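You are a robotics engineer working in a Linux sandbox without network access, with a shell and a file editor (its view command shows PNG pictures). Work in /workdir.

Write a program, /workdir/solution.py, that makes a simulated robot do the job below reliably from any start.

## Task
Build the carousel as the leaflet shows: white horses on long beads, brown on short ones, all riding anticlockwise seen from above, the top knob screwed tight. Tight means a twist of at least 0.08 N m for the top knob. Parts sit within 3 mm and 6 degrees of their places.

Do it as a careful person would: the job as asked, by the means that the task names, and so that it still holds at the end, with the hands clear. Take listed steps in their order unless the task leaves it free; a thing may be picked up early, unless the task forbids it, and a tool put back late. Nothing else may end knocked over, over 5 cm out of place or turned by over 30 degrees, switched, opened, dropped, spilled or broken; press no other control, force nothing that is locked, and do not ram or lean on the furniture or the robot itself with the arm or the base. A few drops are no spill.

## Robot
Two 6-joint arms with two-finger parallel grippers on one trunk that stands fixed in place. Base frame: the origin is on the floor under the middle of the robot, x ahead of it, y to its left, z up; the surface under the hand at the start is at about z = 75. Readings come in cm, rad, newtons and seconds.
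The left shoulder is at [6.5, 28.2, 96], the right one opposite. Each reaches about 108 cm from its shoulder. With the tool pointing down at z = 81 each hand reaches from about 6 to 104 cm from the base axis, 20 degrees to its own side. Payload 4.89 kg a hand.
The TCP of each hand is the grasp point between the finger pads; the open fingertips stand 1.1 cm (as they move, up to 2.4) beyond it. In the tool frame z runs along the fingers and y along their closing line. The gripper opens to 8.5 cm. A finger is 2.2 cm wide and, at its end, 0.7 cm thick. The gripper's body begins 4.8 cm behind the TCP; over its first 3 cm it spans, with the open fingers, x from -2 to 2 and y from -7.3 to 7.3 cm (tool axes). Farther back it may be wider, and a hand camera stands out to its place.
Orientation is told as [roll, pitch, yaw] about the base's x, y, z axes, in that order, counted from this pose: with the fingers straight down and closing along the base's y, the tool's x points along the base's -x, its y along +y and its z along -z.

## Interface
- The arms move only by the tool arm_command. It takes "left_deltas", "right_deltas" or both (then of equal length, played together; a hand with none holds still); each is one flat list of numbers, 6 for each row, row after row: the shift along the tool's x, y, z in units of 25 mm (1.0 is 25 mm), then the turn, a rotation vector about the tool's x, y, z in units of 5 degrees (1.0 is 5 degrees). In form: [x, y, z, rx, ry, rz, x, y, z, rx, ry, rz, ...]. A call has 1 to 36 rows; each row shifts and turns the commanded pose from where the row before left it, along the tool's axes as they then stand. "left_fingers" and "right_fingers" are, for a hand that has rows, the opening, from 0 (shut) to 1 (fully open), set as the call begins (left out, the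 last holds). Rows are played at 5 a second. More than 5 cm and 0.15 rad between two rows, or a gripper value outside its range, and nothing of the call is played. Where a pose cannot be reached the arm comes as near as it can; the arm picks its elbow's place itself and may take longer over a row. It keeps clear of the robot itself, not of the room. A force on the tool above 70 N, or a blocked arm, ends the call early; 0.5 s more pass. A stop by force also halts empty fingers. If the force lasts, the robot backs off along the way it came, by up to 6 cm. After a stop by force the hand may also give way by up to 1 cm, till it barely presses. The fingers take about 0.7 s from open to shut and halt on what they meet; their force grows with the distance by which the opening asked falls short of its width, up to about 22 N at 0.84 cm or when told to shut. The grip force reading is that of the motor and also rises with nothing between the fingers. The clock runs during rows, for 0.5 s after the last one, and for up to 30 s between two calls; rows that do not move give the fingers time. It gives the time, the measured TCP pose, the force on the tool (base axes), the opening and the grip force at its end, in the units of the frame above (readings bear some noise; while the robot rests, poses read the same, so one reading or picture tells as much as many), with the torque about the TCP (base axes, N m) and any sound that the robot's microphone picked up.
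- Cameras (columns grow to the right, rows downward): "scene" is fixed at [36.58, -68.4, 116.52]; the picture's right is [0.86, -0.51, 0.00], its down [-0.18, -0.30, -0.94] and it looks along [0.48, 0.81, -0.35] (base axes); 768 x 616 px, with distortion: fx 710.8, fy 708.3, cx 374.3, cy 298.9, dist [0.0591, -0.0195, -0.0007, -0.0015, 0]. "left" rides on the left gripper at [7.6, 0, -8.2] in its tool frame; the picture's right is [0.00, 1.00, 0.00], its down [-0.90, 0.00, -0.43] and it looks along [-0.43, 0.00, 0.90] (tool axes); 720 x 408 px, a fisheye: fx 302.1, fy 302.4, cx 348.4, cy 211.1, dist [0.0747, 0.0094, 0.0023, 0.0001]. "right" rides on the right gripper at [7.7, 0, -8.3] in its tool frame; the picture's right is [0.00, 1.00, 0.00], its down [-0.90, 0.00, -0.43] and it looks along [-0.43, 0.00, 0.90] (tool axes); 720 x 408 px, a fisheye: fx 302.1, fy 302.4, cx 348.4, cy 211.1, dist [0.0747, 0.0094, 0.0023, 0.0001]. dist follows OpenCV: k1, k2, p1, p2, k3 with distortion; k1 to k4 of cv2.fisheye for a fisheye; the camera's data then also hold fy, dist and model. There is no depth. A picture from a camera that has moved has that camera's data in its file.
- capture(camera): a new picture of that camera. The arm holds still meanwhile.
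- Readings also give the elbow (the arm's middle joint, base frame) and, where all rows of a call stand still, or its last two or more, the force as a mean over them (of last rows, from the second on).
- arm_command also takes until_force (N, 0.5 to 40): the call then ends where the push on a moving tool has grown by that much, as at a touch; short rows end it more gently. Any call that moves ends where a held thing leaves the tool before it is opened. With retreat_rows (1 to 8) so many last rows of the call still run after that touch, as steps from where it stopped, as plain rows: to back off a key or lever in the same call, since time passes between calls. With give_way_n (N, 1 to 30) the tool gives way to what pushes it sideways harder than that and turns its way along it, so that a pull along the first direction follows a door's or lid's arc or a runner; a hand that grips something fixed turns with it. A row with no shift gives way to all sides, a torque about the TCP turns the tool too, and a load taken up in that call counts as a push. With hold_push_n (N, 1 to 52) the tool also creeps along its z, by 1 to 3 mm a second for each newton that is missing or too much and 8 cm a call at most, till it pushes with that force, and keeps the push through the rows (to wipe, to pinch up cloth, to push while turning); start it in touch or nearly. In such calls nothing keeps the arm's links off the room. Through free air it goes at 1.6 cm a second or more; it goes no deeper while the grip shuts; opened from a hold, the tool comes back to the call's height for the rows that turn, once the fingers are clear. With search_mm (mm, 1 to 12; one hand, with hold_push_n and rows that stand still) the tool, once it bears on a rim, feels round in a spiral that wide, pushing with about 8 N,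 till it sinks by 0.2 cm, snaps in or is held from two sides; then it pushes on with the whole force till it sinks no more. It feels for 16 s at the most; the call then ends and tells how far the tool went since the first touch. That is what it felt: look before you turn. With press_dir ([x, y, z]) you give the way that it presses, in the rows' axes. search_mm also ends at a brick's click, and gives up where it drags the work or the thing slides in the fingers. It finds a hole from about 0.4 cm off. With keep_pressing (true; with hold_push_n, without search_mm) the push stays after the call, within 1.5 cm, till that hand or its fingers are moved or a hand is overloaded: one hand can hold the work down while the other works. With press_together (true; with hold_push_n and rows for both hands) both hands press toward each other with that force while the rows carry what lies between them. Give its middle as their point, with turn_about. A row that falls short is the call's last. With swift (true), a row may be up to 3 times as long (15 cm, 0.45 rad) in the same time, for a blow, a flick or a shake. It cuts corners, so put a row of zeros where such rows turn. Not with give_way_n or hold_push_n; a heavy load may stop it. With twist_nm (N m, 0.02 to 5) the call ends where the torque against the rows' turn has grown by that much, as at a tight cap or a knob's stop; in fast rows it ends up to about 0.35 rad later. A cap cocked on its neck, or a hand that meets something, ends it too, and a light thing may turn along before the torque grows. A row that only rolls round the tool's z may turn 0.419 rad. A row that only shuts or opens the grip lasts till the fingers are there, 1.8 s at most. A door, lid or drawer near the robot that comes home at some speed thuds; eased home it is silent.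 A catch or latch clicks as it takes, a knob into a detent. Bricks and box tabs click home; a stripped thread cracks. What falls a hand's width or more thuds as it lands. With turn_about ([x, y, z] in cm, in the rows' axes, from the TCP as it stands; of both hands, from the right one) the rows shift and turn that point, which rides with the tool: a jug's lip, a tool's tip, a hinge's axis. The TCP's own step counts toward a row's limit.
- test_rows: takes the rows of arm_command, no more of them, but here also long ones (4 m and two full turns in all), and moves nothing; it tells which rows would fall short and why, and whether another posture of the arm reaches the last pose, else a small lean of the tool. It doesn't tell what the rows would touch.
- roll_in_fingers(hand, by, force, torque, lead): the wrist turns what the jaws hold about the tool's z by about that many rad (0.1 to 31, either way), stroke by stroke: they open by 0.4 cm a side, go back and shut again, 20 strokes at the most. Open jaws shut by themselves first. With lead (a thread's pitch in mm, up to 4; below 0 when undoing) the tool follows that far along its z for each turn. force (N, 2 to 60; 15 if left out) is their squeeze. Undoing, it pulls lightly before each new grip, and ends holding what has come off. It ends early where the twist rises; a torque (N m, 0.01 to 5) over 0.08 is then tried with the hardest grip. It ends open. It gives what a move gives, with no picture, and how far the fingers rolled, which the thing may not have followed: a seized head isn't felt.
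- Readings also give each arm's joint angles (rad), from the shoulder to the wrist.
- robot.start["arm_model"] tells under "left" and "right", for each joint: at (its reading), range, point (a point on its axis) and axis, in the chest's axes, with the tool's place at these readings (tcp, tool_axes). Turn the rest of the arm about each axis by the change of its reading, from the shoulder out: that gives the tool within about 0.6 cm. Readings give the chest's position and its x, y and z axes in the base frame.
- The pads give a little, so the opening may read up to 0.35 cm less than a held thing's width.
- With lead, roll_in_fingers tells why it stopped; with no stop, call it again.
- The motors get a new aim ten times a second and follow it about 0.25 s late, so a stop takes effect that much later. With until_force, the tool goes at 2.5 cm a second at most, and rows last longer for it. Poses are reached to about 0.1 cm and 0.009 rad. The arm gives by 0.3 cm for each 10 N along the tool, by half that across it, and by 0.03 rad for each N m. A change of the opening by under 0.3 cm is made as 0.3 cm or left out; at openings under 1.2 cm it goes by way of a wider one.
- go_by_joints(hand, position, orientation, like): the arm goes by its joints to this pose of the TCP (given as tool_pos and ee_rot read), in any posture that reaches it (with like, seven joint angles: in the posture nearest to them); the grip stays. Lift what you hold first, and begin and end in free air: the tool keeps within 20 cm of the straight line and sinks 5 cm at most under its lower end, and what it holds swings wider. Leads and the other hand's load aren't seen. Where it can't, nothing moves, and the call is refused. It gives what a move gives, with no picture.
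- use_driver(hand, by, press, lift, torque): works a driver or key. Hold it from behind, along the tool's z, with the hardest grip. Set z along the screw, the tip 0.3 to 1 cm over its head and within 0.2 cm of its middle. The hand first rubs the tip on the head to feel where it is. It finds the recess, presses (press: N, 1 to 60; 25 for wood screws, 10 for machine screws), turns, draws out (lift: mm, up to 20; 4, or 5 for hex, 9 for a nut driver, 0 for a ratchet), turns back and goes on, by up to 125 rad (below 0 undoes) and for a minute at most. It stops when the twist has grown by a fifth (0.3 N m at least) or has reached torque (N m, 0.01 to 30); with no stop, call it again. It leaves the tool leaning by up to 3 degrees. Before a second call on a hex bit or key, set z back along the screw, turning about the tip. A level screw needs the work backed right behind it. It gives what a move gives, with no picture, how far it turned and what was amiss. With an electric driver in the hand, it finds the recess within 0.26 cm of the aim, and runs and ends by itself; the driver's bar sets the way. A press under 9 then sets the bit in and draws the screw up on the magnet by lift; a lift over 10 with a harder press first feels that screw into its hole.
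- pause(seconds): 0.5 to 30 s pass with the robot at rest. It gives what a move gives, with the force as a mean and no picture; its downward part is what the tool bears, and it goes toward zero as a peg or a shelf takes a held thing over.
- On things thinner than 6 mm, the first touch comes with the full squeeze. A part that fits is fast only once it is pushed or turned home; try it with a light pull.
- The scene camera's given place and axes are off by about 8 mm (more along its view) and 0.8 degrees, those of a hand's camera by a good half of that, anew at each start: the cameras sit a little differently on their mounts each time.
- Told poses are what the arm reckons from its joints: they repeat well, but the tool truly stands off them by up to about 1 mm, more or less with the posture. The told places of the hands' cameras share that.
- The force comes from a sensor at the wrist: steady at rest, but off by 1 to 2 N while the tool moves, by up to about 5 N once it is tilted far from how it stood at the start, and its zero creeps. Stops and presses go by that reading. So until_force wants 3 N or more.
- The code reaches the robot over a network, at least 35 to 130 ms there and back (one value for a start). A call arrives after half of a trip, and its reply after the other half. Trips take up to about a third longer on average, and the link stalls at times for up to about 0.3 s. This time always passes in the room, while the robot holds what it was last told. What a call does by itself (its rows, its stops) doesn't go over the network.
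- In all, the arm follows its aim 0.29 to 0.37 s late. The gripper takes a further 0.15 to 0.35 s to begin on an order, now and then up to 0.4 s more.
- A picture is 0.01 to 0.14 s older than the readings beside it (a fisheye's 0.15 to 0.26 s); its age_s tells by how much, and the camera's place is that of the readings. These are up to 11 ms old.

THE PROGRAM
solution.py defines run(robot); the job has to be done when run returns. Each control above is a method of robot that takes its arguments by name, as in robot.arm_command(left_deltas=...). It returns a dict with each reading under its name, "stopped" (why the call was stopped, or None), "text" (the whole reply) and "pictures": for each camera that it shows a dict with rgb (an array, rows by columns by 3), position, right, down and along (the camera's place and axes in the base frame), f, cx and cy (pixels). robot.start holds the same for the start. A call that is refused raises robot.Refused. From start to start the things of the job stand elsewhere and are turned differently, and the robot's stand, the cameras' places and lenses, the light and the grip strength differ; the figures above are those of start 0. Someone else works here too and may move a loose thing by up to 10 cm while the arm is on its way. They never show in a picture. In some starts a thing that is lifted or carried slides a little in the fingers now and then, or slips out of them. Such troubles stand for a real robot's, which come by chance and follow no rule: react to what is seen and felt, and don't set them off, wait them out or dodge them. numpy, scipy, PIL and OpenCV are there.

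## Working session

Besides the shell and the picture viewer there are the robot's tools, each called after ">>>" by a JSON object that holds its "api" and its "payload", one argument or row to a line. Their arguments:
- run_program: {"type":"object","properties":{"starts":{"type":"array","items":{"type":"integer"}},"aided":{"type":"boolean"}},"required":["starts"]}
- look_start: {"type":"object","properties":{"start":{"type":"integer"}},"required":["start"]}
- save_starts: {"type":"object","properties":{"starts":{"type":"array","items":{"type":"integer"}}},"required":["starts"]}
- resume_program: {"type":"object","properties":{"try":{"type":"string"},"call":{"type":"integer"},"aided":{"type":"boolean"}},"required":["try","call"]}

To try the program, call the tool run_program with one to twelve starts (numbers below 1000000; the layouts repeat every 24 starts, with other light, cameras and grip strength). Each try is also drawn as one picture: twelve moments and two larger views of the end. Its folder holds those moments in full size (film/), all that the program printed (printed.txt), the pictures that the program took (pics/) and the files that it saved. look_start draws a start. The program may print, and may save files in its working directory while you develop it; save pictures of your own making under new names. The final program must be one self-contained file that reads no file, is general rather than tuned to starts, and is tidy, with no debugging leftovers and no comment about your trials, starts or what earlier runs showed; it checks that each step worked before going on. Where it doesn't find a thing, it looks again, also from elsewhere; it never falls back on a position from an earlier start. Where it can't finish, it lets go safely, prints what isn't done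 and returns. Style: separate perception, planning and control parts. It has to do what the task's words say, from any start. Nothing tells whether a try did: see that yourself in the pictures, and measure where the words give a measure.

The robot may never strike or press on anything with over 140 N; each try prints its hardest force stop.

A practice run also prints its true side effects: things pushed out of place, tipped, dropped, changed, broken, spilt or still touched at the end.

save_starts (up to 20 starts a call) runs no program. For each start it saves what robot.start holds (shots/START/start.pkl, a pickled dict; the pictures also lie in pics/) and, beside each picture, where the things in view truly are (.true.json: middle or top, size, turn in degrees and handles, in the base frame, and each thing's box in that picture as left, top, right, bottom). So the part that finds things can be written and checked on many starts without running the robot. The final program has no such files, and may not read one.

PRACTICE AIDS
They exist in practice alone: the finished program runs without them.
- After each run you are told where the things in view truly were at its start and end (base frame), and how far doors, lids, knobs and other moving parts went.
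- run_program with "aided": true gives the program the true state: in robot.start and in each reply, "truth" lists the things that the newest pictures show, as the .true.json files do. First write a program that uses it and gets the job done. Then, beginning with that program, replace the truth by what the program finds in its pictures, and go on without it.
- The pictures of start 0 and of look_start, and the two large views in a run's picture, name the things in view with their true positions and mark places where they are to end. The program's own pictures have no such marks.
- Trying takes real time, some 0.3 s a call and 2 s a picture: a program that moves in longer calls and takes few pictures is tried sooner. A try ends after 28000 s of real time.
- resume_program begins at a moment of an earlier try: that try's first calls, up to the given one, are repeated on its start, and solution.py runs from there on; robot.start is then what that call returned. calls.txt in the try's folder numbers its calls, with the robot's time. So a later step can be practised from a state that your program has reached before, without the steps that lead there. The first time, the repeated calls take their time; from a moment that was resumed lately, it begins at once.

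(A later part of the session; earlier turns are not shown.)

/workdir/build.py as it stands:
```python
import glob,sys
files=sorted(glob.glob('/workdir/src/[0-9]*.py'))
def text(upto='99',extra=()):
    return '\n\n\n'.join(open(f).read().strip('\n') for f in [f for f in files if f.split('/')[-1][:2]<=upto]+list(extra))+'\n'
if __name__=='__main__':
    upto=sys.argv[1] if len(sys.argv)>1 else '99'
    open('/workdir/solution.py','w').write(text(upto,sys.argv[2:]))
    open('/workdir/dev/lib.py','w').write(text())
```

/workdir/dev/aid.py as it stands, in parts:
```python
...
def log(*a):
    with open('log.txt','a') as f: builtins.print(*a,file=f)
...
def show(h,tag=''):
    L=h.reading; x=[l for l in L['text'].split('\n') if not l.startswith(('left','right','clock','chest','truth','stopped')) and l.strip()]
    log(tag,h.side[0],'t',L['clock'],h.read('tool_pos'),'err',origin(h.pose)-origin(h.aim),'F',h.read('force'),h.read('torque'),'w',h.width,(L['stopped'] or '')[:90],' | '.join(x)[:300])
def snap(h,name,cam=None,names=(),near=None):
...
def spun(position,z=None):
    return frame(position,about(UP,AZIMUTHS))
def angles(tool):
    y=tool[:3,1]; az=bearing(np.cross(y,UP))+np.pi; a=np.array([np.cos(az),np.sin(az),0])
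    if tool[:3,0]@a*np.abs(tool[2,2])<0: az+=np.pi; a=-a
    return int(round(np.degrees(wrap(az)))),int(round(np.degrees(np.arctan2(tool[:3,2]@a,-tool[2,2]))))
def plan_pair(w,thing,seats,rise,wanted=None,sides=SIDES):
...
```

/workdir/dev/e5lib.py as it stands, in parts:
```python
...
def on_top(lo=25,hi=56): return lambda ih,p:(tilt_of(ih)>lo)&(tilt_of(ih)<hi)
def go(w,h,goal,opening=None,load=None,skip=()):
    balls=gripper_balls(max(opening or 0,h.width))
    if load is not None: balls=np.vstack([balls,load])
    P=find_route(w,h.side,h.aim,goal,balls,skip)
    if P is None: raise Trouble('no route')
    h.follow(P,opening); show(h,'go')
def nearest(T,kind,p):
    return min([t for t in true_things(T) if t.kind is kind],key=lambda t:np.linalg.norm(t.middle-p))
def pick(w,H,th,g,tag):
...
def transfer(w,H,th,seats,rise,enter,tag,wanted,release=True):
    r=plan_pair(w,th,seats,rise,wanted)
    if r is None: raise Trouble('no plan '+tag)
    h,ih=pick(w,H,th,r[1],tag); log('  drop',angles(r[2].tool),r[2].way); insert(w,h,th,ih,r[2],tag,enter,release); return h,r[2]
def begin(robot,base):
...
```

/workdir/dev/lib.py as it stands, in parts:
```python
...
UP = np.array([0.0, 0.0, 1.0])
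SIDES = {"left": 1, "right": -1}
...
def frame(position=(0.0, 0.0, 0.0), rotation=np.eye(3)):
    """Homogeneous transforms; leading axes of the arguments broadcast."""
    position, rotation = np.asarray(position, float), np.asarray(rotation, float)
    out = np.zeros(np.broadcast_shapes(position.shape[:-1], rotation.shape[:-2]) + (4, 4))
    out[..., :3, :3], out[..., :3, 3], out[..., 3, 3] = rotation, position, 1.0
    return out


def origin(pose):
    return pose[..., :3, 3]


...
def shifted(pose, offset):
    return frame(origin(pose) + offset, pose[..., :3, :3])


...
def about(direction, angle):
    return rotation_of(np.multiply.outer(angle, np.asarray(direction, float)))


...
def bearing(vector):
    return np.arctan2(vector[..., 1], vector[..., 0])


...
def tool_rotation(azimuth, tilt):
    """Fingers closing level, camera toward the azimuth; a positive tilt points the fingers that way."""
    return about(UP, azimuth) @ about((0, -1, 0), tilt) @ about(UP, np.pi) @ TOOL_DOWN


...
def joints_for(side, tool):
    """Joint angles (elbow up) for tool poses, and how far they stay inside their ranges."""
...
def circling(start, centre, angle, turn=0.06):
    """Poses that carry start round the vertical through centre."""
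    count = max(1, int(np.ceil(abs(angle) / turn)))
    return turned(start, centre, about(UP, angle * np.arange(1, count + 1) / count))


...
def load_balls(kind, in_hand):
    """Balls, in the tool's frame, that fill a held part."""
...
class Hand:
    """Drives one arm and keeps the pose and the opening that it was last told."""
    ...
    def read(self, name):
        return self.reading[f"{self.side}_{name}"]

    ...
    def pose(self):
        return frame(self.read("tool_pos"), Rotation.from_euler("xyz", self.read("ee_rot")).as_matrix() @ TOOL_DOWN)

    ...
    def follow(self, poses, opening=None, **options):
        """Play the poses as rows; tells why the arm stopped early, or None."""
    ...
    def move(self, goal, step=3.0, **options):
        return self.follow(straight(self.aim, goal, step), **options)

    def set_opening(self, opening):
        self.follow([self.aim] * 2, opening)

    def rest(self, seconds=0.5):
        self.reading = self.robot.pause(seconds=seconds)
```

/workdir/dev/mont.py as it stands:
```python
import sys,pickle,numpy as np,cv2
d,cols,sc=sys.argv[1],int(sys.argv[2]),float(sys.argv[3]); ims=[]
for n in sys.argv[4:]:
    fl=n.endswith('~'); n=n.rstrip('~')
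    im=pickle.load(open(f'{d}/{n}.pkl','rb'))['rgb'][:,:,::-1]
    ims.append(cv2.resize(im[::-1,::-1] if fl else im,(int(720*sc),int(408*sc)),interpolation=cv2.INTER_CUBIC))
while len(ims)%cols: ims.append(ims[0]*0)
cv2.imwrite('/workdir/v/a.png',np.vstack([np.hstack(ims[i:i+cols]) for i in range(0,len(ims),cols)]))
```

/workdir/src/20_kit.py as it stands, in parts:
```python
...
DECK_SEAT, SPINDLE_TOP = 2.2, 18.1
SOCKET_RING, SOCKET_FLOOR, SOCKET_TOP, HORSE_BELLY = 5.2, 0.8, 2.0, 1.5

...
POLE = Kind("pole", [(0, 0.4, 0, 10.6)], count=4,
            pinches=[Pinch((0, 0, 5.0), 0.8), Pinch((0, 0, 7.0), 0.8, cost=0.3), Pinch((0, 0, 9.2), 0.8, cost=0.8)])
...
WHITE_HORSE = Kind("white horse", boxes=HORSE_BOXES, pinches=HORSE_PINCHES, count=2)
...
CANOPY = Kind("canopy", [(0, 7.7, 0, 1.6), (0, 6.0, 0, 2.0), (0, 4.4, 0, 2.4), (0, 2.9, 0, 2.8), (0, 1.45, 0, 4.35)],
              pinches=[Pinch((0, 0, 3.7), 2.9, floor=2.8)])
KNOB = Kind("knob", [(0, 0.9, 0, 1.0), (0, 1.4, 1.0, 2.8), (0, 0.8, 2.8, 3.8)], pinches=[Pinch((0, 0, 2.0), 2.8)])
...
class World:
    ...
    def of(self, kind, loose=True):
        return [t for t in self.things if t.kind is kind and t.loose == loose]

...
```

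View /workdir/v/a.png

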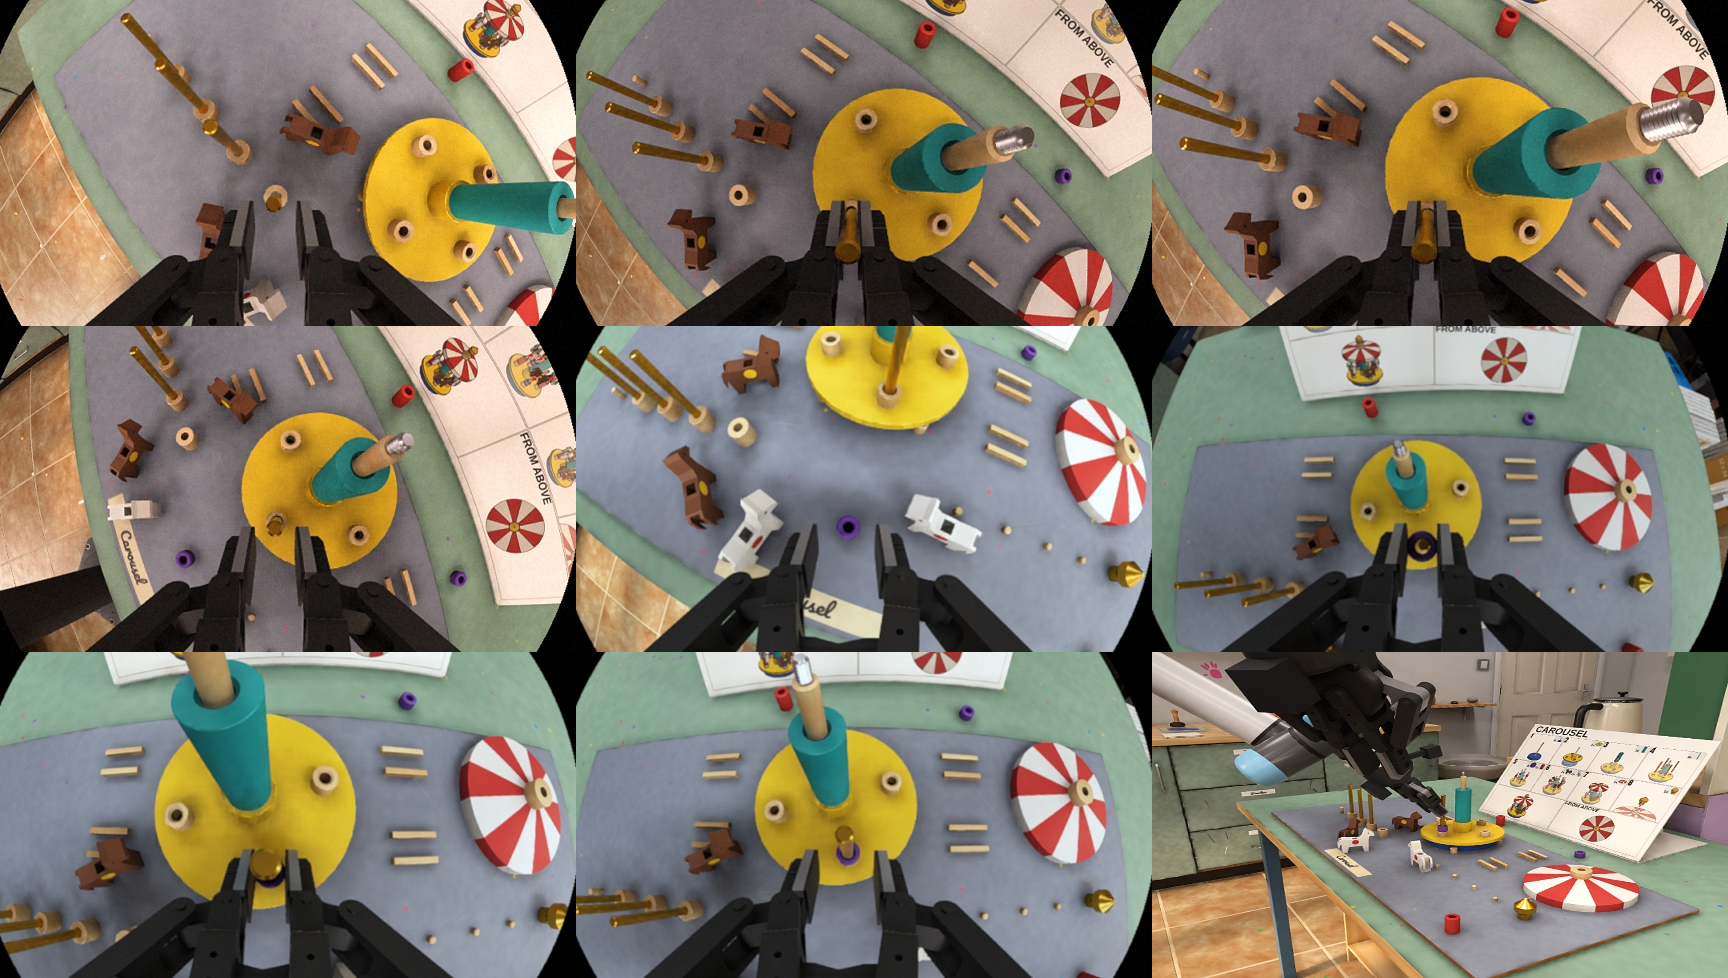

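```bash
cd /workdir; sed -i 's/HORSE_BELLY = 5.2, 0.8, 2.0, 1.5/HORSE_BELLY = 5.2, 0.8, 2.2, 1.5/' src/20_kit.py
cat > dev/e7.py <<'EOF'
def socket(w,deg,z): return w.centre+5.2*np.array([np.cos(np.radians(deg)),np.sin(np.radians(deg)),0])+UP*z
def run(robot):
    w,H=begin(robot,(85,4.5)); B=w.centre
    pole=[t for t in w.things if t.kind is POLE and not t.loose][0]
    a=bearing(origin(pole.pose)-B); P=origin(pole.pose)*(1,1,0)+UP*80.2
    seats=frame(P,about(UP,np.array([a+np.pi/2,a-np.pi/2])))
    best=None
    for hs in w.of(WHITE_HORSE):
        r=plan_pair(w,hs,seats,8.5,lambda ih,p:on_top(36)(ih,p)&(p.closing[0]==1))
        log('horse',hs.middle,r and r[0])
        if r and (best is None or r[0]<best[0]): best=(r[0],hs)
    if best:
        h,d=transfer(w,H,best[1],seats,8.5,2,'horse',lambda ih,p:on_top(36)(ih,p)&(p.closing[0]==1))
        snap(h,'h_s','scene',['deck','pole','horse'],B)
    cn=w.of(CANOPY)[0]
    h,d=transfer(w,H,cn,spun(B+12.8*UP),6.3,2,'can',on_top(28))
    o=H['left' if h.side=='right' else 'right']
    snap(h,'c_s','scene',['deck','pole','canopy'],B)
    go(w,o,frame(B+(-16,8*SIDES[o.side],6),tool_rotation(-.45*SIDES[o.side],-.8))@np.eye(4)) if False else None
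    kn=w.of(KNOB)[0]; r=plan_pair(w,kn,spun(B+17.6*UP),2,on_top(28,40))
    h,ih=pick(w,H,kn,r[1],'knob'); d=r[2]; log(angles(d.tool))
    go(w,h,shifted(d.tool,UP*1.5),load=load_balls(KNOB,ih),skip=[kn]); snap(h,'knob_hov',names=['knob'])
    h.move(shifted(h.aim,-UP*2.5),.25,until_force=3); show(h,'touch'); snap(h,'knob_seat',names=['knob','canopy'])
EOF
python build.py 99 dev/aid.py dev/e5lib.py dev/e7.py
```

```text
(no output)
```

>>> {"api": "resume_program", "payload": {
  "try": "007_start0",
  "call": 119,
  "aided": true
}}

```text
start 0: the program ran to its end; ended at 299 s after 72 calls; force stops 0; side effects: ride finial is still touched; picture: runs/008_start0/film.png
truly, at the start (base frame, cm): carousel deck middle [89.3, 34.7, 77.6], turned 143.0 degrees; centre column middle [66.6, 23.4, 80.1], turned -167.0 degrees; striped canopy middle [86.5, -23.0, 78.1], turned -90.0 degrees; carousel pole middle [74.0, 29.5, 81.2], turned -90.0 degrees; long bead middle [98.8, 11.5, 76.5], turned 108.0 degrees; carousel horse middle [71.8, -3.9, 78.7], turned 84.0 degrees; carousel pole middle [74.0, 24.5, 81.2], turned -90.0 degrees; short bead middle [98.1, -11.5, 75.7], turned -91.0 degrees; carousel horse middle [79.9, 16.2, 78.7], turned -61.0 degrees; carousel pole middle [74.0, 19.5, 81.2], turned -90.0 degrees; long bead middle [64.3, -25.3, 77.4], turned 178.0 degrees; carousel horse middle [66.4, 9.0, 78.7], turned -15.0 degrees; carousel pole middle [74.0, 14.5, 81.2], turned -90.0 degrees; short bead middle [69.6, 2.6, 76.6], turned -30.0 degrees; carousel horse middle [67.7, 15.1, 78.7], turned 40.0 degrees; top knob middle [74.0, -26.5, 77.8], turned -90.0 degrees
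truly, at the end (base frame, cm): carousel deck middle [85.1, 4.5, 79.8], turned 149.0 degrees; centre column middle [85.1, 4.5, 85.7], turned -163.0 degrees; striped canopy middle [85.1, 4.5, 90.9], turned -71.0 degrees; carousel pole middle [74.0, 29.5, 81.2], turned -90.0 degrees; long bead middle [98.8, 11.5, 76.5], turned 108.0 degrees; carousel horse middle [67.9, 6.5, 76.6], turned -5.0 degrees; carousel pole middle [74.0, 24.5, 81.2], turned -90.0 degrees; short bead middle [98.1, -11.5, 75.7], turned -91.0 degrees; carousel horse middle [79.9, 16.2, 78.7], turned -61.0 degrees; carousel pole middle [74.0, 19.5, 81.2], turned -90.0 degrees; long bead middle [64.3, -25.3, 77.4], turned 178.0 degrees; carousel horse middle [66.4, 9.0, 78.7], turned -15.0 degrees; carousel pole middle [80.2, 3.2, 84.2], turned -69.0 degrees; short bead middle [80.1, 3.2, 81.0], turned -48.0 degrees; carousel horse middle [67.7, 15.1, 78.7], turned 40.0 degrees; top knob middle [85.0, 4.5, 95.7], turned -70.0 degrees
```

```bash
cd /workdir; cut -c1-250 runs/008_start0/log.txt; python dev/mont.py runs/008_start0 3 0.8 horse_pre horse_held horse_hov can_pre can_hov can_seat c_s knob_hov knob_seat; tail -1 runs/008_start0/calls.txt | cut -c1-200
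```

```text
horse [71.8 -3.9 78.7] 3.806507172371575
horse [79.9 16.2 78.7] None
horse [66.4  9.  78.7] 4.415391787539792
horse [67.7 15.1 78.7] 4.931158615104439
== pick horse left (-6, 50) Pinch(centre=(-0.35, 0, 1.2), width=5.1, closing=(1, 0, 0), floor=0.0, depth=0.1, cost=0.0) 6.6 [-3.43  0.36  2.89]
go l t 188.8 [66.72, -3.84, 81.34] err [-0.06  0.01  0.05] F [1.3, 3.2, 3.4] [-0.26, 0.47, -0.4] w 6.59  
horse_pre l t 189.8 [66.72, -3.83, 81.33] err [-0.06  0.02  0.04] F [0.8, 3.3, 2.8] [-0.27, 0.37, -0.4] w 6.59  
   T carousel horse [71.8, -3.9, 78.7] 84.0 0 [75.9, 81.5]
closed l t 193.4 [70.17, -4.18, 78.4] err [-0.04  0.03 -0.  ] F [1.2, 2.6, 1.8] [-0.23, 0.29, -0.33] w 5.07  
horse_held l t 195.7 [70.16, -4.21, 81.03] err [-0.05  0.    0.03] F [1.8, 2.1, 2.2] [-0.17, 0.41, -0.3] w 5.07  
   T carousel horse [71.8, -3.9, 81.5] 84.0 3 [78.5, 84.4]
  drop (15, 50) [-3.33 -0.88  2.89]
go l t 197.3 [78.68, 2.51, 91.2] err [-0.01  0.05 -0.  ] F [1.4, 2.7, 1.2] [-0.26, 0.27, -0.28] w 5.07  
horse_hov l t 198.4 [78.67, 2.5, 91.16] err [-0.02  0.04 -0.04] F [1.2, 2.6, 1.3] [-0.27, 0.25, -0.29] w 5.07  
   T carousel horse [80.1, 3.4, 91.6] 105.0 3 [88.6, 94.5]
  off [-0.03 -0.08 -0.  ]
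horse_hov2 l t 200.3 [78.63, 2.44, 91.17] err [-0.03  0.06 -0.03] F [1.9, 2.9, 1.0] [-0.27, 0.29, -0.3] w 5.07  
   T carousel horse [80.1, 3.3, 91.6] 105.0 3 [88.6, 94.5]
enter l t 201.8 [78.65, 2.44, 90.22] err [0. 0. 0.] F [1.6, 2.5, 2.3] [-0.24, 0.21, -0.27] w 5.07 stopped in row 4 (left hand): the force on the tool changed by as much as was asked; the c 
search l t 219.1 [78.4, 2.41, 90.15] err [0. 0. 0.] F [1.8, 3.0, 7.0] [-0.25, 0.18, -0.33] w 5.07  the left tool went since the first touch: [-0.24, -0.03, -0.03]
horse_srch l t 220.1 [78.4, 2.42, 90.15] err [0.   0.01 0.  ] F [1.7, 2.7, 6.9] [-0.23, 0.17, -0.31] w 5.07  
   T carousel horse [79.8, 3.3, 90.6] 105.0 3 [87.6, 93.6]
down l t 221.2 [78.37, 2.44, 90.02] err [0. 0. 0.] F [1.3, 3.2, 1.6] [-0.3, 0.23, -0.35] w 5.04 stopped in row 2 (left hand): the force on the tool changed by as much as was asked; the c 
  depth vs plan 7.318060869265096
horse_seat l t 222.3 [78.37, 2.45, 90.06] err [0.   0.01 0.04] F [1.4, 2.9, 1.8] [-0.28, 0.26, -0.32] w 5.04  
   T carousel horse [79.8, 3.3, 90.7] 105.0 4 [87.7, 93.6]
horse_out l t 226.1 [75.05, 1.63, 92.94] err [0.03 0.05 0.05] F [2.8, 2.8, 1.2] [-0.25, 0.36, -0.26] w 6.48  
   T carousel deck [85.1, 4.5, 79.8] 149.0 0 [78.1, 81.5]
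h_s l t 227.2 [75.05, 1.63, 92.94] err [0.03 0.05 0.05] F [2.6, 2.5, 1.2] [-0.24, 0.35, -0.24] w 6.48  
   T carousel deck [85.1, 4.5, 79.8] 149.0 0 [78.1, 81.5]
   T carousel pole [80.2, 3.2, 84.2] -69.0 2 [78.9, 89.5]
go l t 241.8 [52.0, 33.98, 108.22] err [-0.   -0.02  0.22] F [0.7, 1.4, 2.0] [-0.11, 0.19, -0.12] w 6.48  
== pick can right (20, 30) Pinch(centre=(0, 0, 3.7), width=2.9, closing=None, floor=2.8, depth=1.0, cost=0.0) 4.4 [-1.09 -0.4   4.35]
go r t 245.1 [84.72, -23.55, 85.94] err [-0.01  0.09  0.02] F [1.4, 2.2, -0.3] [-0.29, 0.13, -0.12] w 4.35  
can_pre r t 246.1 [84.72, -23.58, 85.94] err [-0.01  0.06  0.02] F [1.1, 1.6, -0.7] [-0.22, 0.05, -0.08] w 4.35  
   T striped canopy [86.5, -23.0, 78.1] -90.0 0 [75.9, 80.2]
closed r t 249.1 [85.8, -23.16, 81.56] err [-0.03  0.08 -0.01] F [1.2, 0.3, -0.7] [-0.08, 0.05, 0.01] w 2.72  
can_held r t 251.4 [85.81, -23.19, 84.09] err [-0.02  0.05 -0.08] F [0.5, 1.3, -1.4] [-0.18, -0.08, -0.1] w 2.72  
   T striped canopy [86.5, -23.0, 80.6] -90.0 0 [78.4, 82.8]
  drop (40, 30) [-0.89 -0.75  4.35]
go r t 255.0 [84.37, 4.13, 100.66] err [-0.08  0.09 -0.01] F [1.4, 1.2, -1.4] [-0.14, 0.08, 0.01] w 2.72  
can_hov r t 256.0 [84.38, 4.11, 100.62] err [-0.07  0.07 -0.05] F [1.5, 1.5, -1.5] [-0.16, 0.09, 0.0] w 2.72  
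   T striped canopy [84.9, 4.5, 97.2] -70.0 0 [94.9, 99.4]
  off [ 0.1  0.  -0. ]
can_hov2 r t 258.0 [84.46, 4.05, 100.64] err [-0.09  0.01 -0.03] F [0.7, 1.1, -1.6] [-0.09, -0.01, 0.0] w 2.72  
   T striped canopy [85.0, 4.4, 97.2] -70.0 0 [94.9, 99.4]
enter r t 259.5 [84.47, 4.06, 98.65] err [-0.08  0.02 -0.02] F [0.7, 0.7, -1.0] [-0.1, 0.03, 0.01] w 2.72  
down r t 262.2 [84.49, 4.08, 94.36] err [0. 0. 0.] F [0.7, 1.5, 0.4] [-0.17, 0.06, 0.01] w 2.72 stopped in row 5 (right hand): the force on the tool changed by as much as was asked; the  
  depth vs plan -0.01333407733179115
can_seat r t 263.2 [84.48, 4.08, 94.36] err [-0.01  0.    0.  ] F [1.1, 1.4, -0.2] [-0.14, 0.05, 0.01] w 2.72  
   T striped canopy [85.0, 4.5, 90.9] -71.0 0 [88.6, 93.1]
can_out r t 267.3 [83.62, 3.38, 98.69] err [ 0.02  0.04 -0.02] F [1.2, 1.0, -1.0] [-0.12, 0.05, 0.0] w 4.31  
   T carousel deck [85.1, 4.5, 79.8] 149.0 0 [78.1, 81.5]
   T striped canopy [85.0, 4.5, 90.9] -71.0 0 [88.7, 93.0]
c_s r t 268.4 [83.62, 3.38, 98.69] err [ 0.02  0.04 -0.02] F [1.0, 0.7, -0.8] [-0.1, 0.03, 0.02] w 4.31  
   T carousel deck [85.1, 4.5, 79.8] 149.0 0 [78.1, 81.5]
   T striped canopy [85.0, 4.5, 90.9] -71.0 0 [88.7, 93.0]
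   T carousel pole [80.2, 3.2, 84.2] -69.0 2 [78.9, 89.5]
go r t 274.7 [51.98, -34.08, 107.9] err [-0.02 -0.08 -0.1 ] F [1.6, 0.8, -0.8] [-0.1, 0.09, 0.0] w 4.31  
== pick knob left (-20, 30) Pinch(centre=(0, 0, 2.0), width=2.8, closing=None, floor=0.0, depth=1.0, cost=0.0) 4.3 [-1.09  0.4   4.35]
go l t 285.2 [72.19, -25.94, 83.73] err [-0.04 -0.08  0.24] F [0.3, 0.9, 2.6] [-0.07, 0.21, -0.09] w 4.28  
knob_pre l t 286.2 [72.19, -25.92, 83.72] err [-0.04 -0.06  0.23] F [0.6, 1.1, 2.9] [-0.07, 0.26, -0.1] w 4.28  
   T top knob [74.0, -26.5, 77.8] -90.0 0 [75.9, 79.7]
closed l t 289.0 [73.3, -26.25, 79.3] err [-0.02  0.    0.16] F [0.8, 2.1, 2.2] [-0.23, 0.24, -0.18] w 2.79  
knob_held l t 291.3 [73.32, -26.26, 81.87] err [-0.   -0.01  0.13] F [0.4, 1.1, 0.8] [-0.12, 0.11, -0.1] w 2.79  
   T top knob [74.0, -26.5, 80.4] -90.0 0 [78.5, 82.3]
(0, 30)
go l t 294.5 [84.29, 4.48, 98.36] err [ 0.01 -0.02  0.12] F [1.2, 1.4, 0.5] [-0.18, 0.17, -0.12] w 2.79  
knob_hov l t 295.5 [84.3, 4.48, 98.36] err [ 0.02 -0.02  0.12] F [0.8, 1.5, 0.5] [-0.18, 0.13, -0.13] w 2.79  
   T top knob [85.0, 4.5, 96.9] -70.0 0 [95.0, 98.8]
touch l t 297.5 [84.29, 4.47, 97.19] err [0. 0. 0.] F [1.4, 0.6, 2.7] [-0.14, 0.34, -0.11] w 2.79 stopped in row 7 (left hand): the force on the tool changed by as much as was asked; the c 
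knob_seat l t 298.5 [84.29, 4.47, 97.19] err [0. 0. 0.] F [1.3, 0.4, 2.2] [-0.1, 0.35, -0.09] w 2.79  
   T striped canopy [85.1, 4.5, 90.9] -71.0 0 [88.7, 93.1]
   T top knob [85.0, 4.5, 95.7] -70.0 0 [93.8, 97.6]
191 298.6 s capture
```

View /workdir/v/a.png

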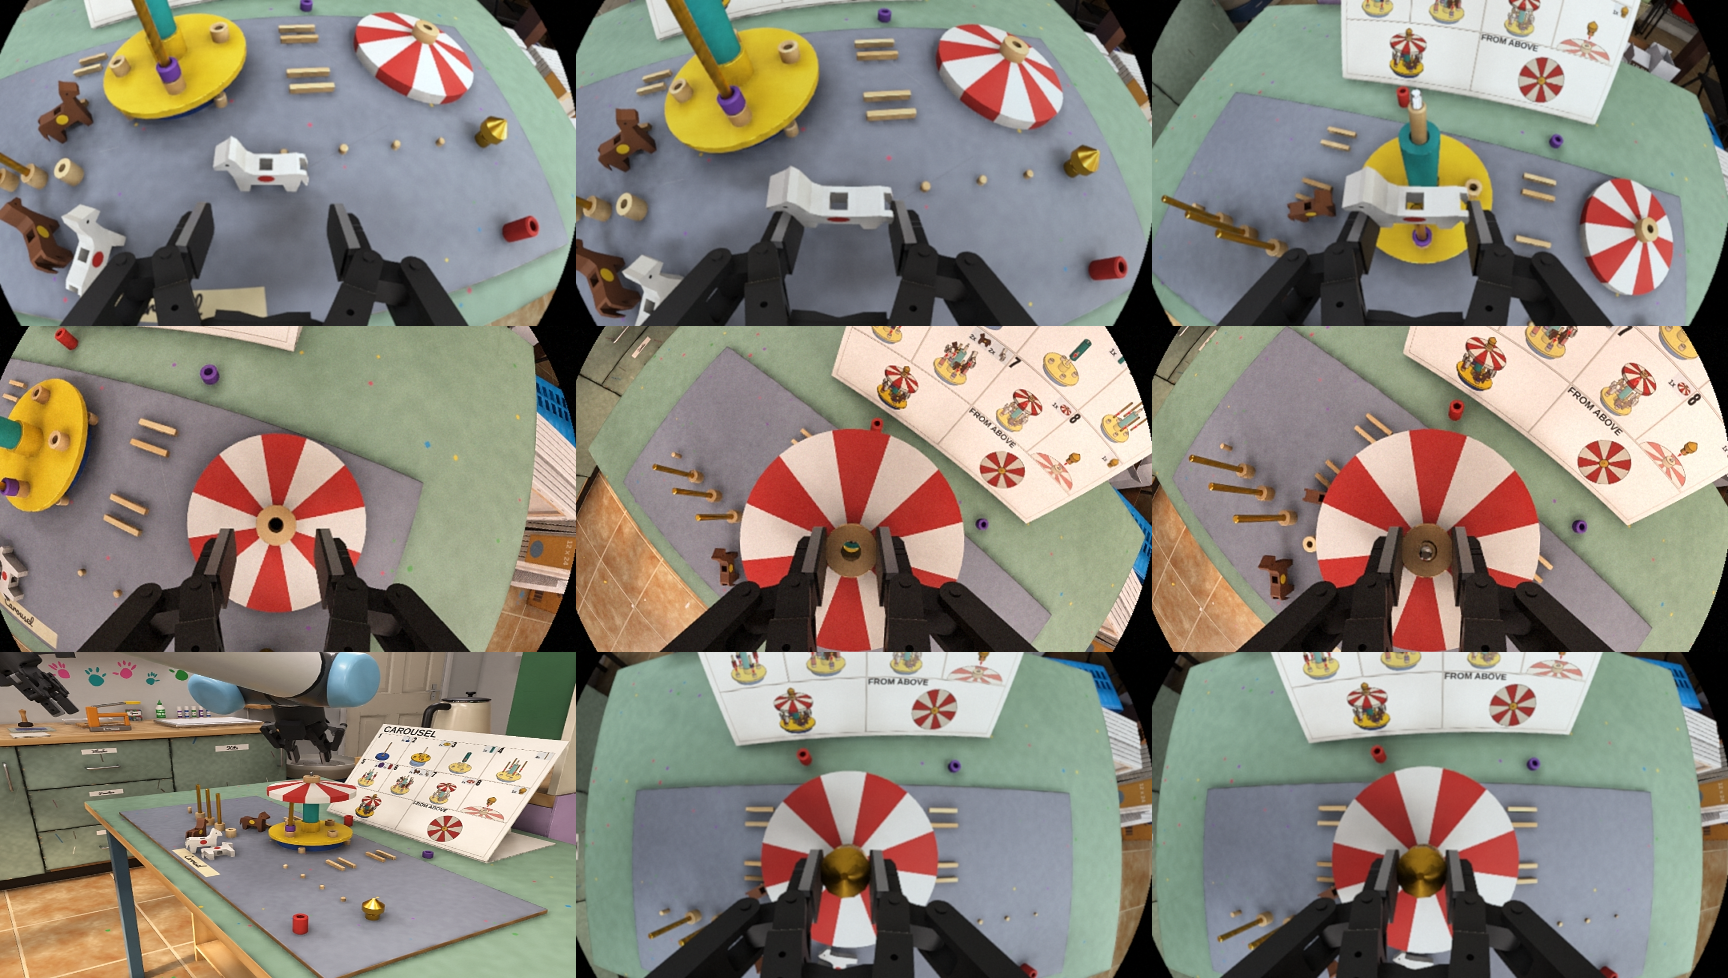

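```bash
cd /workdir; cat > dev/e8.py <<'EOF'
def run(robot):
    w,H=begin(robot,(85,4.5)); B=w.centre; h=H['left']
    h.set_opening(4.3); h.move(shifted(h.aim,(-1,0,4))); T=snap(h,'free',names=['knob','canopy'])
    kn=[t for t in w.things if t.kind is KNOB][0]; kn.pose=nearest(T,KNOB,B).pose; z=kn.pose[2,3]
    def tool(az,z): return frame(B*(1,1,0)+UP*(z+2.9),tool_rotation(np.radians(az+180),np.radians(-30)))
    a0,a1=60,-75
    for a in (a0,0,a1): log(joints_for('left',tool(a,z)))
    go(w,h,shifted(tool(a0,z),UP*4)); snap(h,'k0',names=['knob']); h.move(tool(a0,z),1.5)
    for i in range(14):
        h.set_opening(0); show(h,'closed'); z0=h.pose[2,3]
        P=circling(h.aim,B,np.radians(a1-a0),.1)
        st=h.follow(P,hold_push_n=3,press_dir=(h.aim[:3,:3].T@-UP).tolist(),twist_nm=.12); show(h,'stroke'); log('   ',angles(h.pose),'dz',h.pose[2,3]-z0)
        if st or i<2 : snap(h,'k%d'%(i+1),names=['knob','canopy'])
        if st: break
        z+=h.pose[2,3]-z0
        h.set_opening(4.3); h.move(tool(a1,z)); h.follow(circling(h.aim,B,np.radians(a0-a1),.14))
EOF
python build.py 99 dev/aid.py dev/e5lib.py dev/e8.py
```

```text
(no output)
```

>>> {"api": "resume_program", "payload": {
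  "try": "008_start0",
  "call": 191,
  "aided": true
}}

```text
start 0: the program ran to its end; ended at 323 s after 16 calls; force stops 0; side effects: ride finial is still touched; picture: runs/009_start0/film.png
truly, at the start (base frame, cm): carousel deck middle [89.3, 34.7, 77.6], turned 143.0 degrees; centre column middle [66.6, 23.4, 80.1], turned -167.0 degrees; striped canopy middle [86.5, -23.0, 78.1], turned -90.0 degrees; carousel pole middle [74.0, 29.5, 81.2], turned -90.0 degrees; long bead middle [98.8, 11.5, 76.5], turned 108.0 degrees; carousel horse middle [71.8, -3.9, 78.7], turned 84.0 degrees; carousel pole middle [74.0, 24.5, 81.2], turned -90.0 degrees; short bead middle [98.1, -11.5, 75.7], turned -91.0 degrees; carousel horse middle [79.9, 16.2, 78.7], turned -61.0 degrees; carousel pole middle [74.0, 19.5, 81.2], turned -90.0 degrees; long bead middle [64.3, -25.3, 77.4], turned 178.0 degrees; carousel horse middle [66.4, 9.0, 78.7], turned -15.0 degrees; carousel pole middle [74.0, 14.5, 81.2], turned -90.0 degrees; short bead middle [69.6, 2.6, 76.6], turned -30.0 degrees; carousel horse middle [67.7, 15.1, 78.7], turned 40.0 degrees; top knob middle [74.0, -26.5, 77.8], turned -90.0 degrees
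truly, at the end (base frame, cm): carousel deck middle [85.0, 4.6, 79.8], turned 147.0 degrees; centre column middle [85.0, 4.6, 85.7], turned -165.0 degrees; striped canopy middle [85.0, 4.5, 90.9], turned -72.0 degrees; carousel pole middle [74.0, 29.5, 81.2], turned -90.0 degrees; long bead middle [98.8, 11.5, 76.5], turned 108.0 degrees; carousel horse middle [67.9, 6.5, 76.6], turned -5.0 degrees; carousel pole middle [74.0, 24.5, 81.2], turned -90.0 degrees; short bead middle [98.1, -11.5, 75.7], turned -91.0 degrees; carousel horse middle [79.9, 16.2, 78.7], turned -61.0 degrees; carousel pole middle [74.0, 19.5, 81.2], turned -90.0 degrees; long bead middle [64.3, -25.3, 77.4], turned 178.0 degrees; carousel horse middle [66.4, 9.0, 78.7], turned -15.0 degrees; carousel pole middle [79.9, 3.5, 84.2], turned -71.0 degrees; short bead middle [79.9, 3.5, 81.0], turned -50.0 degrees; carousel horse middle [67.7, 15.1, 78.7], turned 40.0 degrees; top knob middle [84.9, 4.6, 95.7], turned 166.0 degrees
```

```bash
cd /workdir; cut -c1-330 runs/009_start0/log.txt; python dev/mont.py runs/009_start0 3 0.8 free k0 k1; cat runs/009_start0/calls.txt | tail -18 | cut -c1-100
```

```text
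free l t 302.3 [83.3, 4.5, 101.16] err [ 0.02  0.02 -0.01] F [1.0, 0.9, 0.7] [-0.11, 0.15, -0.09] w 4.35  
   T striped canopy [85.1, 4.4, 90.9] -71.0 0 [88.7, 93.0]
   T top knob [85.0, 4.5, 95.7] -70.0 0 [93.8, 97.6]
(array([0.43, 1.06, 0.5 , 1.62, 2.09, 1.46]), np.float64(0.20042747915136033))
(array([0.34, 0.78, 1.14, 2.42, 1.74, 0.29]), np.float64(0.8387771477736368))
(array([ 0.16,  0.83,  0.99,  2.05,  1.1 , -1.09]), np.float64(0.6888615103476974))
go l t 311.7 [84.96, 4.54, 100.72] err [-0.04  0.04  0.02] F [1.3, 0.9, -0.7] [-0.02, 0.12, 0.03] w 4.35  
k0 l t 312.8 [84.97, 4.56, 100.69] err [-0.03  0.06 -0.01] F [1.5, 0.6, -0.5] [0.01, 0.17, 0.06] w 4.35  
   T top knob [85.0, 4.5, 95.7] -70.0 0 [93.8, 97.6]
closed l t 315.5 [84.95, 4.52, 96.72] err [-0.05  0.02  0.02] F [2.6, 0.4, 1.0] [-0.09, 0.18, 0.05] w 2.75  
stroke l t 321.6 [84.94, 4.55, 96.68] err [0. 0. 0.] F [-0.4, -0.1, 3.6] [0.08, 0.13, -0.08] w 2.75 stopped in row 24 (left hand): the torque grew by the amount asked; the commanded pose is  
    (116, -30) dz -0.03999999999999204
k1 l t 322.6 [84.94, 4.56, 96.68] err [0.   0.01 0.  ] F [0.0, -0.2, 2.5] [0.05, 0.14, -0.07] w 2.75  
   T striped canopy [85.0, 4.5, 90.9] -72.0 0 [88.7, 93.1]
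   T top knob [84.9, 4.6, 95.7] 166.0 0 [93.7, 97.6]
190 298.5 s pause
191 298.6 s capture
192 298.6 s capture
193 298.7 s capture
194 298.7 s capture
195 300.2 s arm_command
196 301.3 s arm_command
197 302.3 s pause
198 302.3 s capture
199 310.5 s arm_command
200 311.7 s arm_command
201 312.8 s pause
202 312.8 s capture
203 314.1 s arm_command
204 315.5 s arm_command
205 321.6 s arm_command
206 322.6 s pause
207 322.7 s capture
```

View /workdir/v/a.png

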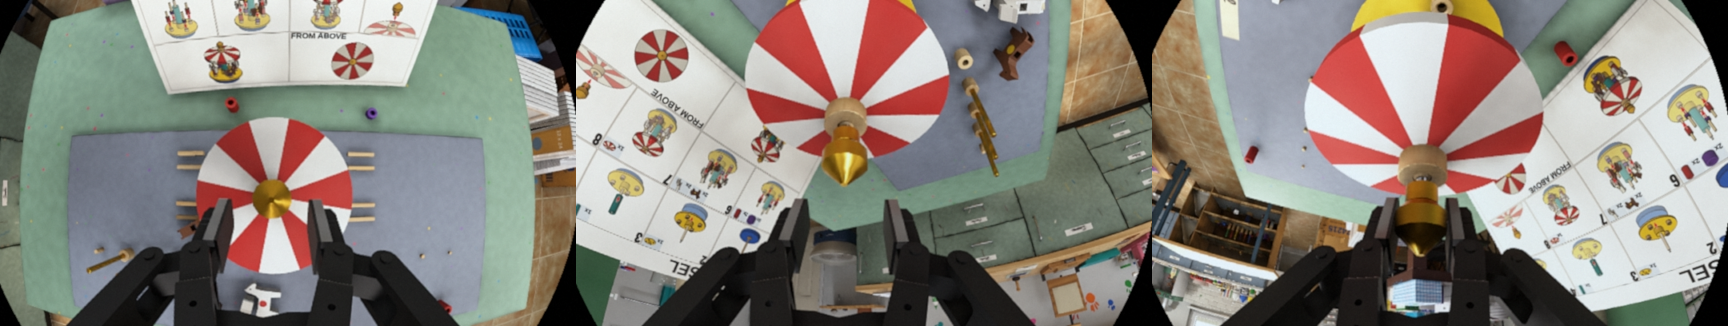

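```bash
cd /workdir; cat > dev/e8.py <<'EOF'
def run(robot):
    h=Hand(robot,'left') if 'left_tool_pos' in robot.start else None
    B=np.array([85,4.5,75.9]); z=h.pose[2,3]-2.9
    def tool(az,z): return frame(B*(1,1,0)+UP*(z+2.9),tool_rotation(np.radians(az+180),np.radians(-30)))
    a0,a1=55,-80
    h.set_opening(4.3); h.move(tool(a1,z))
    for a in range(a1,a0,27): 
        h.rest(1); show(h,'free %d'%a); h.move(tool(a+27,z))
    for i in range(24):
        h.set_opening(0); z0=h.pose[2,3]; t0=h.read('torque')[2]
        P=circling(h.aim,B,np.radians(a1-a0),.1)
        st=h.follow(P,hold_push_n=3,press_dir=(h.aim[:3,:3].T@-UP).tolist(),twist_nm=.3); log('t0',t0,angles(h.pose),'dz %.2f'%(h.pose[2,3]-z0)); show(h,'stroke')
        if st: break
        z+=h.pose[2,3]-z0
        h.set_opening(4.3); h.move(tool(a1,z)); h.follow(circling(h.aim,B,np.radians(a0-a1),.14))
    snap(h,'k1',names=['knob','canopy'])
    for i in range(8):
        h.follow(circling(h.aim,B,np.radians(-5),.03)); h.rest(1); show(h,'more')
    snap(h,'k2',names=['knob','canopy'])
    h.set_opening(4.3); h.move(shifted(h.aim,UP*4)); snap(h,'k3',names=['knob','canopy'])
EOF
python build.py 99 dev/aid.py dev/e5lib.py dev/e8.py
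```

```text
(no output)
```

>>> {"api": "resume_program", "payload": {
  "try": "009_start0",
  "call": 206,
  "aided": true
}}

```text
start 0: the program ran to its end; ended at 585 s after 113 calls; force stops 0; side effects: none; picture: runs/010_start0/film.png
truly, at the start (base frame, cm): carousel deck middle [89.3, 34.7, 77.6], turned 143.0 degrees; centre column middle [66.6, 23.4, 80.1], turned -167.0 degrees; striped canopy middle [86.5, -23.0, 78.1], turned -90.0 degrees; carousel pole middle [74.0, 29.5, 81.2], turned -90.0 degrees; long bead middle [98.8, 11.5, 76.5], turned 108.0 degrees; carousel horse middle [71.8, -3.9, 78.7], turned 84.0 degrees; carousel pole middle [74.0, 24.5, 81.2], turned -90.0 degrees; short bead middle [98.1, -11.5, 75.7], turned -91.0 degrees; carousel horse middle [79.9, 16.2, 78.7], turned -61.0 degrees; carousel pole middle [74.0, 19.5, 81.2], turned -90.0 degrees; long bead middle [64.3, -25.3, 77.4], turned 178.0 degrees; carousel horse middle [66.4, 9.0, 78.7], turned -15.0 degrees; carousel pole middle [74.0, 14.5, 81.2], turned -90.0 degrees; short bead middle [69.6, 2.6, 76.6], turned -30.0 degrees; carousel horse middle [67.7, 15.1, 78.7], turned 40.0 degrees; top knob middle [74.0, -26.5, 77.8], turned -90.0 degrees
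truly, at the end (base frame, cm): carousel deck middle [85.0, 4.4, 79.8], turned 25.0 degrees; centre column middle [85.0, 4.4, 85.7], turned 73.0 degrees; striped canopy middle [85.0, 4.4, 90.9], turned 165.0 degrees; carousel pole middle [74.0, 29.5, 81.2], turned -90.0 degrees; long bead middle [98.8, 11.5, 76.5], turned 108.0 degrees; carousel horse middle [67.9, 6.4, 76.6], turned -5.0 degrees; carousel pole middle [74.0, 24.5, 81.2], turned -90.0 degrees; short bead middle [98.1, -11.5, 75.7], turned -91.0 degrees; carousel horse middle [79.9, 16.2, 78.7], turned -61.0 degrees; carousel pole middle [74.0, 19.5, 81.2], turned -90.0 degrees; long bead middle [64.3, -25.3, 77.4], turned 178.0 degrees; carousel horse middle [66.4, 9.0, 78.7], turned -15.0 degrees; short bead middle [86.8, 9.3, 81.0], turned -173.0 degrees; carousel horse middle [67.7, 15.1, 78.7], turned 40.0 degrees; top knob middle [85.0, 4.3, 95.1], turned 161.0 degrees; carousel base middle [85.0, 4.3, 85.0], turned 141.0 degrees
```

```bash
cd /workdir; cut -c1-200 runs/010_start0/log.txt; python dev/mont.py runs/010_start0 3 0.8 k1 k2 k3
```

```text
free -80 l t 326.9 [84.98, 4.54, 96.73] err [-0.02  0.04  0.03] F [0.2, 0.1, 3.2] [0.17, 0.05, -0.02] w 4.31  
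free -53 l t 329.9 [85.05, 4.51, 96.73] err [0.05 0.01 0.03] F [-0.2, 1.1, 2.2] [-0.03, 0.06, -0.05] w 4.31  
free -26 l t 332.9 [85.0, 4.53, 96.7] err [0.   0.03 0.  ] F [0.6, 1.5, 2.1] [-0.13, 0.19, -0.13] w 4.31  
free 1 l t 335.9 [85.05, 4.5, 96.71] err [0.05 0.   0.01] F [0.7, 1.5, 1.3] [-0.18, 0.16, -0.12] w 4.31  
free 28 l t 338.9 [85.03, 4.51, 96.72] err [0.03 0.01 0.02] F [1.3, 1.0, 0.3] [-0.11, 0.16, -0.03] w 4.31  
t0 0.01 (100, -30) dz -0.03
stroke l t 348.6 [85.0, 4.55, 96.68] err [0. 0. 0.] F [-1.4, -0.3, 3.0] [0.13, -0.01, 0.03] w 2.75  
t0 0.02 (100, -30) dz -0.05
stroke l t 362.1 [85.05, 4.57, 96.67] err [0. 0. 0.] F [0.3, 1.4, 4.0] [0.18, -0.06, 0.03] w 2.75  
t0 0.04 (100, -30) dz 0.04
stroke l t 375.4 [84.91, 4.43, 96.66] err [0. 0. 0.] F [1.3, 2.0, 5.8] [0.2, 0.03, -0.03] w 2.75  
t0 -0.04 (100, -30) dz -0.02
stroke l t 389.0 [85.06, 4.54, 96.61] err [0. 0. 0.] F [1.0, 0.2, 3.4] [0.35, 0.05, -0.05] w 2.75  
t0 0.05 (100, -30) dz -0.02
stroke l t 402.9 [84.95, 4.43, 96.68] err [0. 0. 0.] F [-1.0, -0.5, 2.8] [0.13, 0.0, 0.0] w 2.75  
t0 0.0 (100, -30) dz 0.03
stroke l t 416.6 [85.0, 4.49, 96.64] err [0. 0. 0.] F [-1.2, -0.2, 2.5] [0.11, 0.01, 0.03] w 2.75  
t0 0.02 (100, -30) dz -0.06
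stroke l t 429.9 [85.02, 4.53, 96.61] err [0. 0. 0.] F [-1.5, -1.0, 3.3] [0.17, -0.03, 0.05] w 2.75  
t0 -0.04 (100, -30) dz -0.02
stroke l t 443.8 [84.99, 4.53, 96.64] err [0. 0. 0.] F [0.8, 0.6, 3.3] [0.08, 0.07, 0.0] w 2.75  
t0 0.0 (100, -30) dz -0.03
stroke l t 457.5 [85.02, 4.46, 96.52] err [0. 0. 0.] F [0.6, 1.1, 3.3] [0.22, -0.1, 0.04] w 2.75  
t0 0.04 (100, -30) dz -0.09
stroke l t 471.2 [84.97, 4.53, 96.44] err [0. 0. 0.] F [-0.2, -0.4, 2.9] [0.17, 0.11, -0.04] w 2.75  
t0 0.03 (100, -30) dz -0.03
stroke l t 485.1 [85.0, 4.47, 96.4] err [0. 0. 0.] F [-0.3, 0.1, 2.4] [0.04, 0.1, -0.04] w 2.75  
t0 -0.02 (100, -30) dz -0.01
stroke l t 498.8 [85.01, 4.48, 96.42] err [0. 0. 0.] F [0.3, -1.4, 3.7] [0.18, 0.17, -0.05] w 2.75  
t0 0.01 (100, -30) dz 0.00
stroke l t 513.7 [85.01, 4.52, 96.44] err [0. 0. 0.] F [-1.8, -0.9, 2.9] [0.17, 0.02, 0.03] w 2.75  
t0 0.03 (100, -30) dz -0.03
stroke l t 527.0 [84.98, 4.51, 96.46] err [0. 0. 0.] F [0.5, -0.7, 3.4] [0.01, 0.09, -0.06] w 2.75  
t0 0.04 (100, -30) dz -0.03
stroke l t 540.5 [85.09, 4.49, 96.32] err [0. 0. 0.] F [1.9, 1.0, 3.4] [0.1, 0.0, -0.03] w 2.75  
t0 0.04 (116, -30) dz -0.08
stroke l t 557.0 [84.93, 4.52, 96.27] err [0. 0. 0.] F [0.6, 1.7, 4.2] [0.18, 0.18, -0.12] w 2.75 stopped in row 22 (left hand): the torque grew by the amount asked; the commanded pose is  
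k1 l t 558.0 [84.92, 4.49, 96.28] err [-0.01 -0.03  0.01] F [1.1, 1.4, 2.9] [0.2, 0.21, -0.1] w 2.75  
   T striped canopy [84.9, 4.3, 90.9] -165.0 0 [88.7, 93.1]
   T top knob [85.0, 4.4, 95.1] -164.0 0 [93.2, 97.0]
more l t 560.8 [84.96, 4.47, 96.26] err [ 0.03 -0.06 -0.01] F [0.9, 0.5, 3.1] [0.22, 0.15, 0.05] w 2.75  
more l t 563.6 [84.95, 4.48, 96.27] err [ 0.02 -0.05 -0.  ] F [0.8, 1.9, 2.9] [0.08, 0.08, 0.09] w 2.72  
more l t 566.4 [84.94, 4.48, 96.27] err [ 0.   -0.06 -0.  ] F [0.6, 0.5, 2.4] [0.15, 0.03, 0.14] w 2.75  
more l t 569.2 [84.98, 4.47, 96.26] err [ 0.04 -0.07 -0.01] F [1.2, -0.4, 2.7] [0.18, 0.11, 0.1] w 2.75  
more l t 572.0 [84.95, 4.48, 96.27] err [ 0.   -0.07 -0.  ] F [0.7, 0.8, 2.3] [0.13, 0.03, 0.15] w 2.75  
more l t 574.8 [84.93, 4.45, 96.29] err [-0.02 -0.1   0.02] F [1.3, 1.6, 3.1] [0.2, 0.0, 0.12] w 2.75  
more l t 577.6 [84.92, 4.51, 96.29] err [-0.03 -0.05  0.02] F [1.6, 0.2, 2.0] [0.0, -0.02, 0.1] w 2.75  
more l t 580.5 [84.92, 4.51, 96.29] err [-0.04 -0.05  0.02] F [2.0, -0.9, 1.9] [0.12, -0.02, 0.13] w 2.75  
k2 l t 581.5 [84.92, 4.51, 96.29] err [-0.04 -0.05  0.02] F [2.4, -0.7, 2.1] [0.13, 0.03, 0.07] w 2.75  
   T striped canopy [84.9, 4.4, 90.9] 165.0 0 [88.7, 93.1]
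   T top knob [84.9, 4.3, 95.1] 161.0 0 [93.2, 97.0]
k3 l t 585.4 [84.93, 4.5, 100.24] err [-0.03 -0.06 -0.03] F [0.4, -0.5, 1.2] [0.13, 0.04, -0.06] w 4.31  
   T striped canopy [85.0, 4.4, 90.9] 165.0 0 [88.7, 93.0]
   T top knob [85.0, 4.3, 95.1] 161.0 0 [93.2, 97.0]
```

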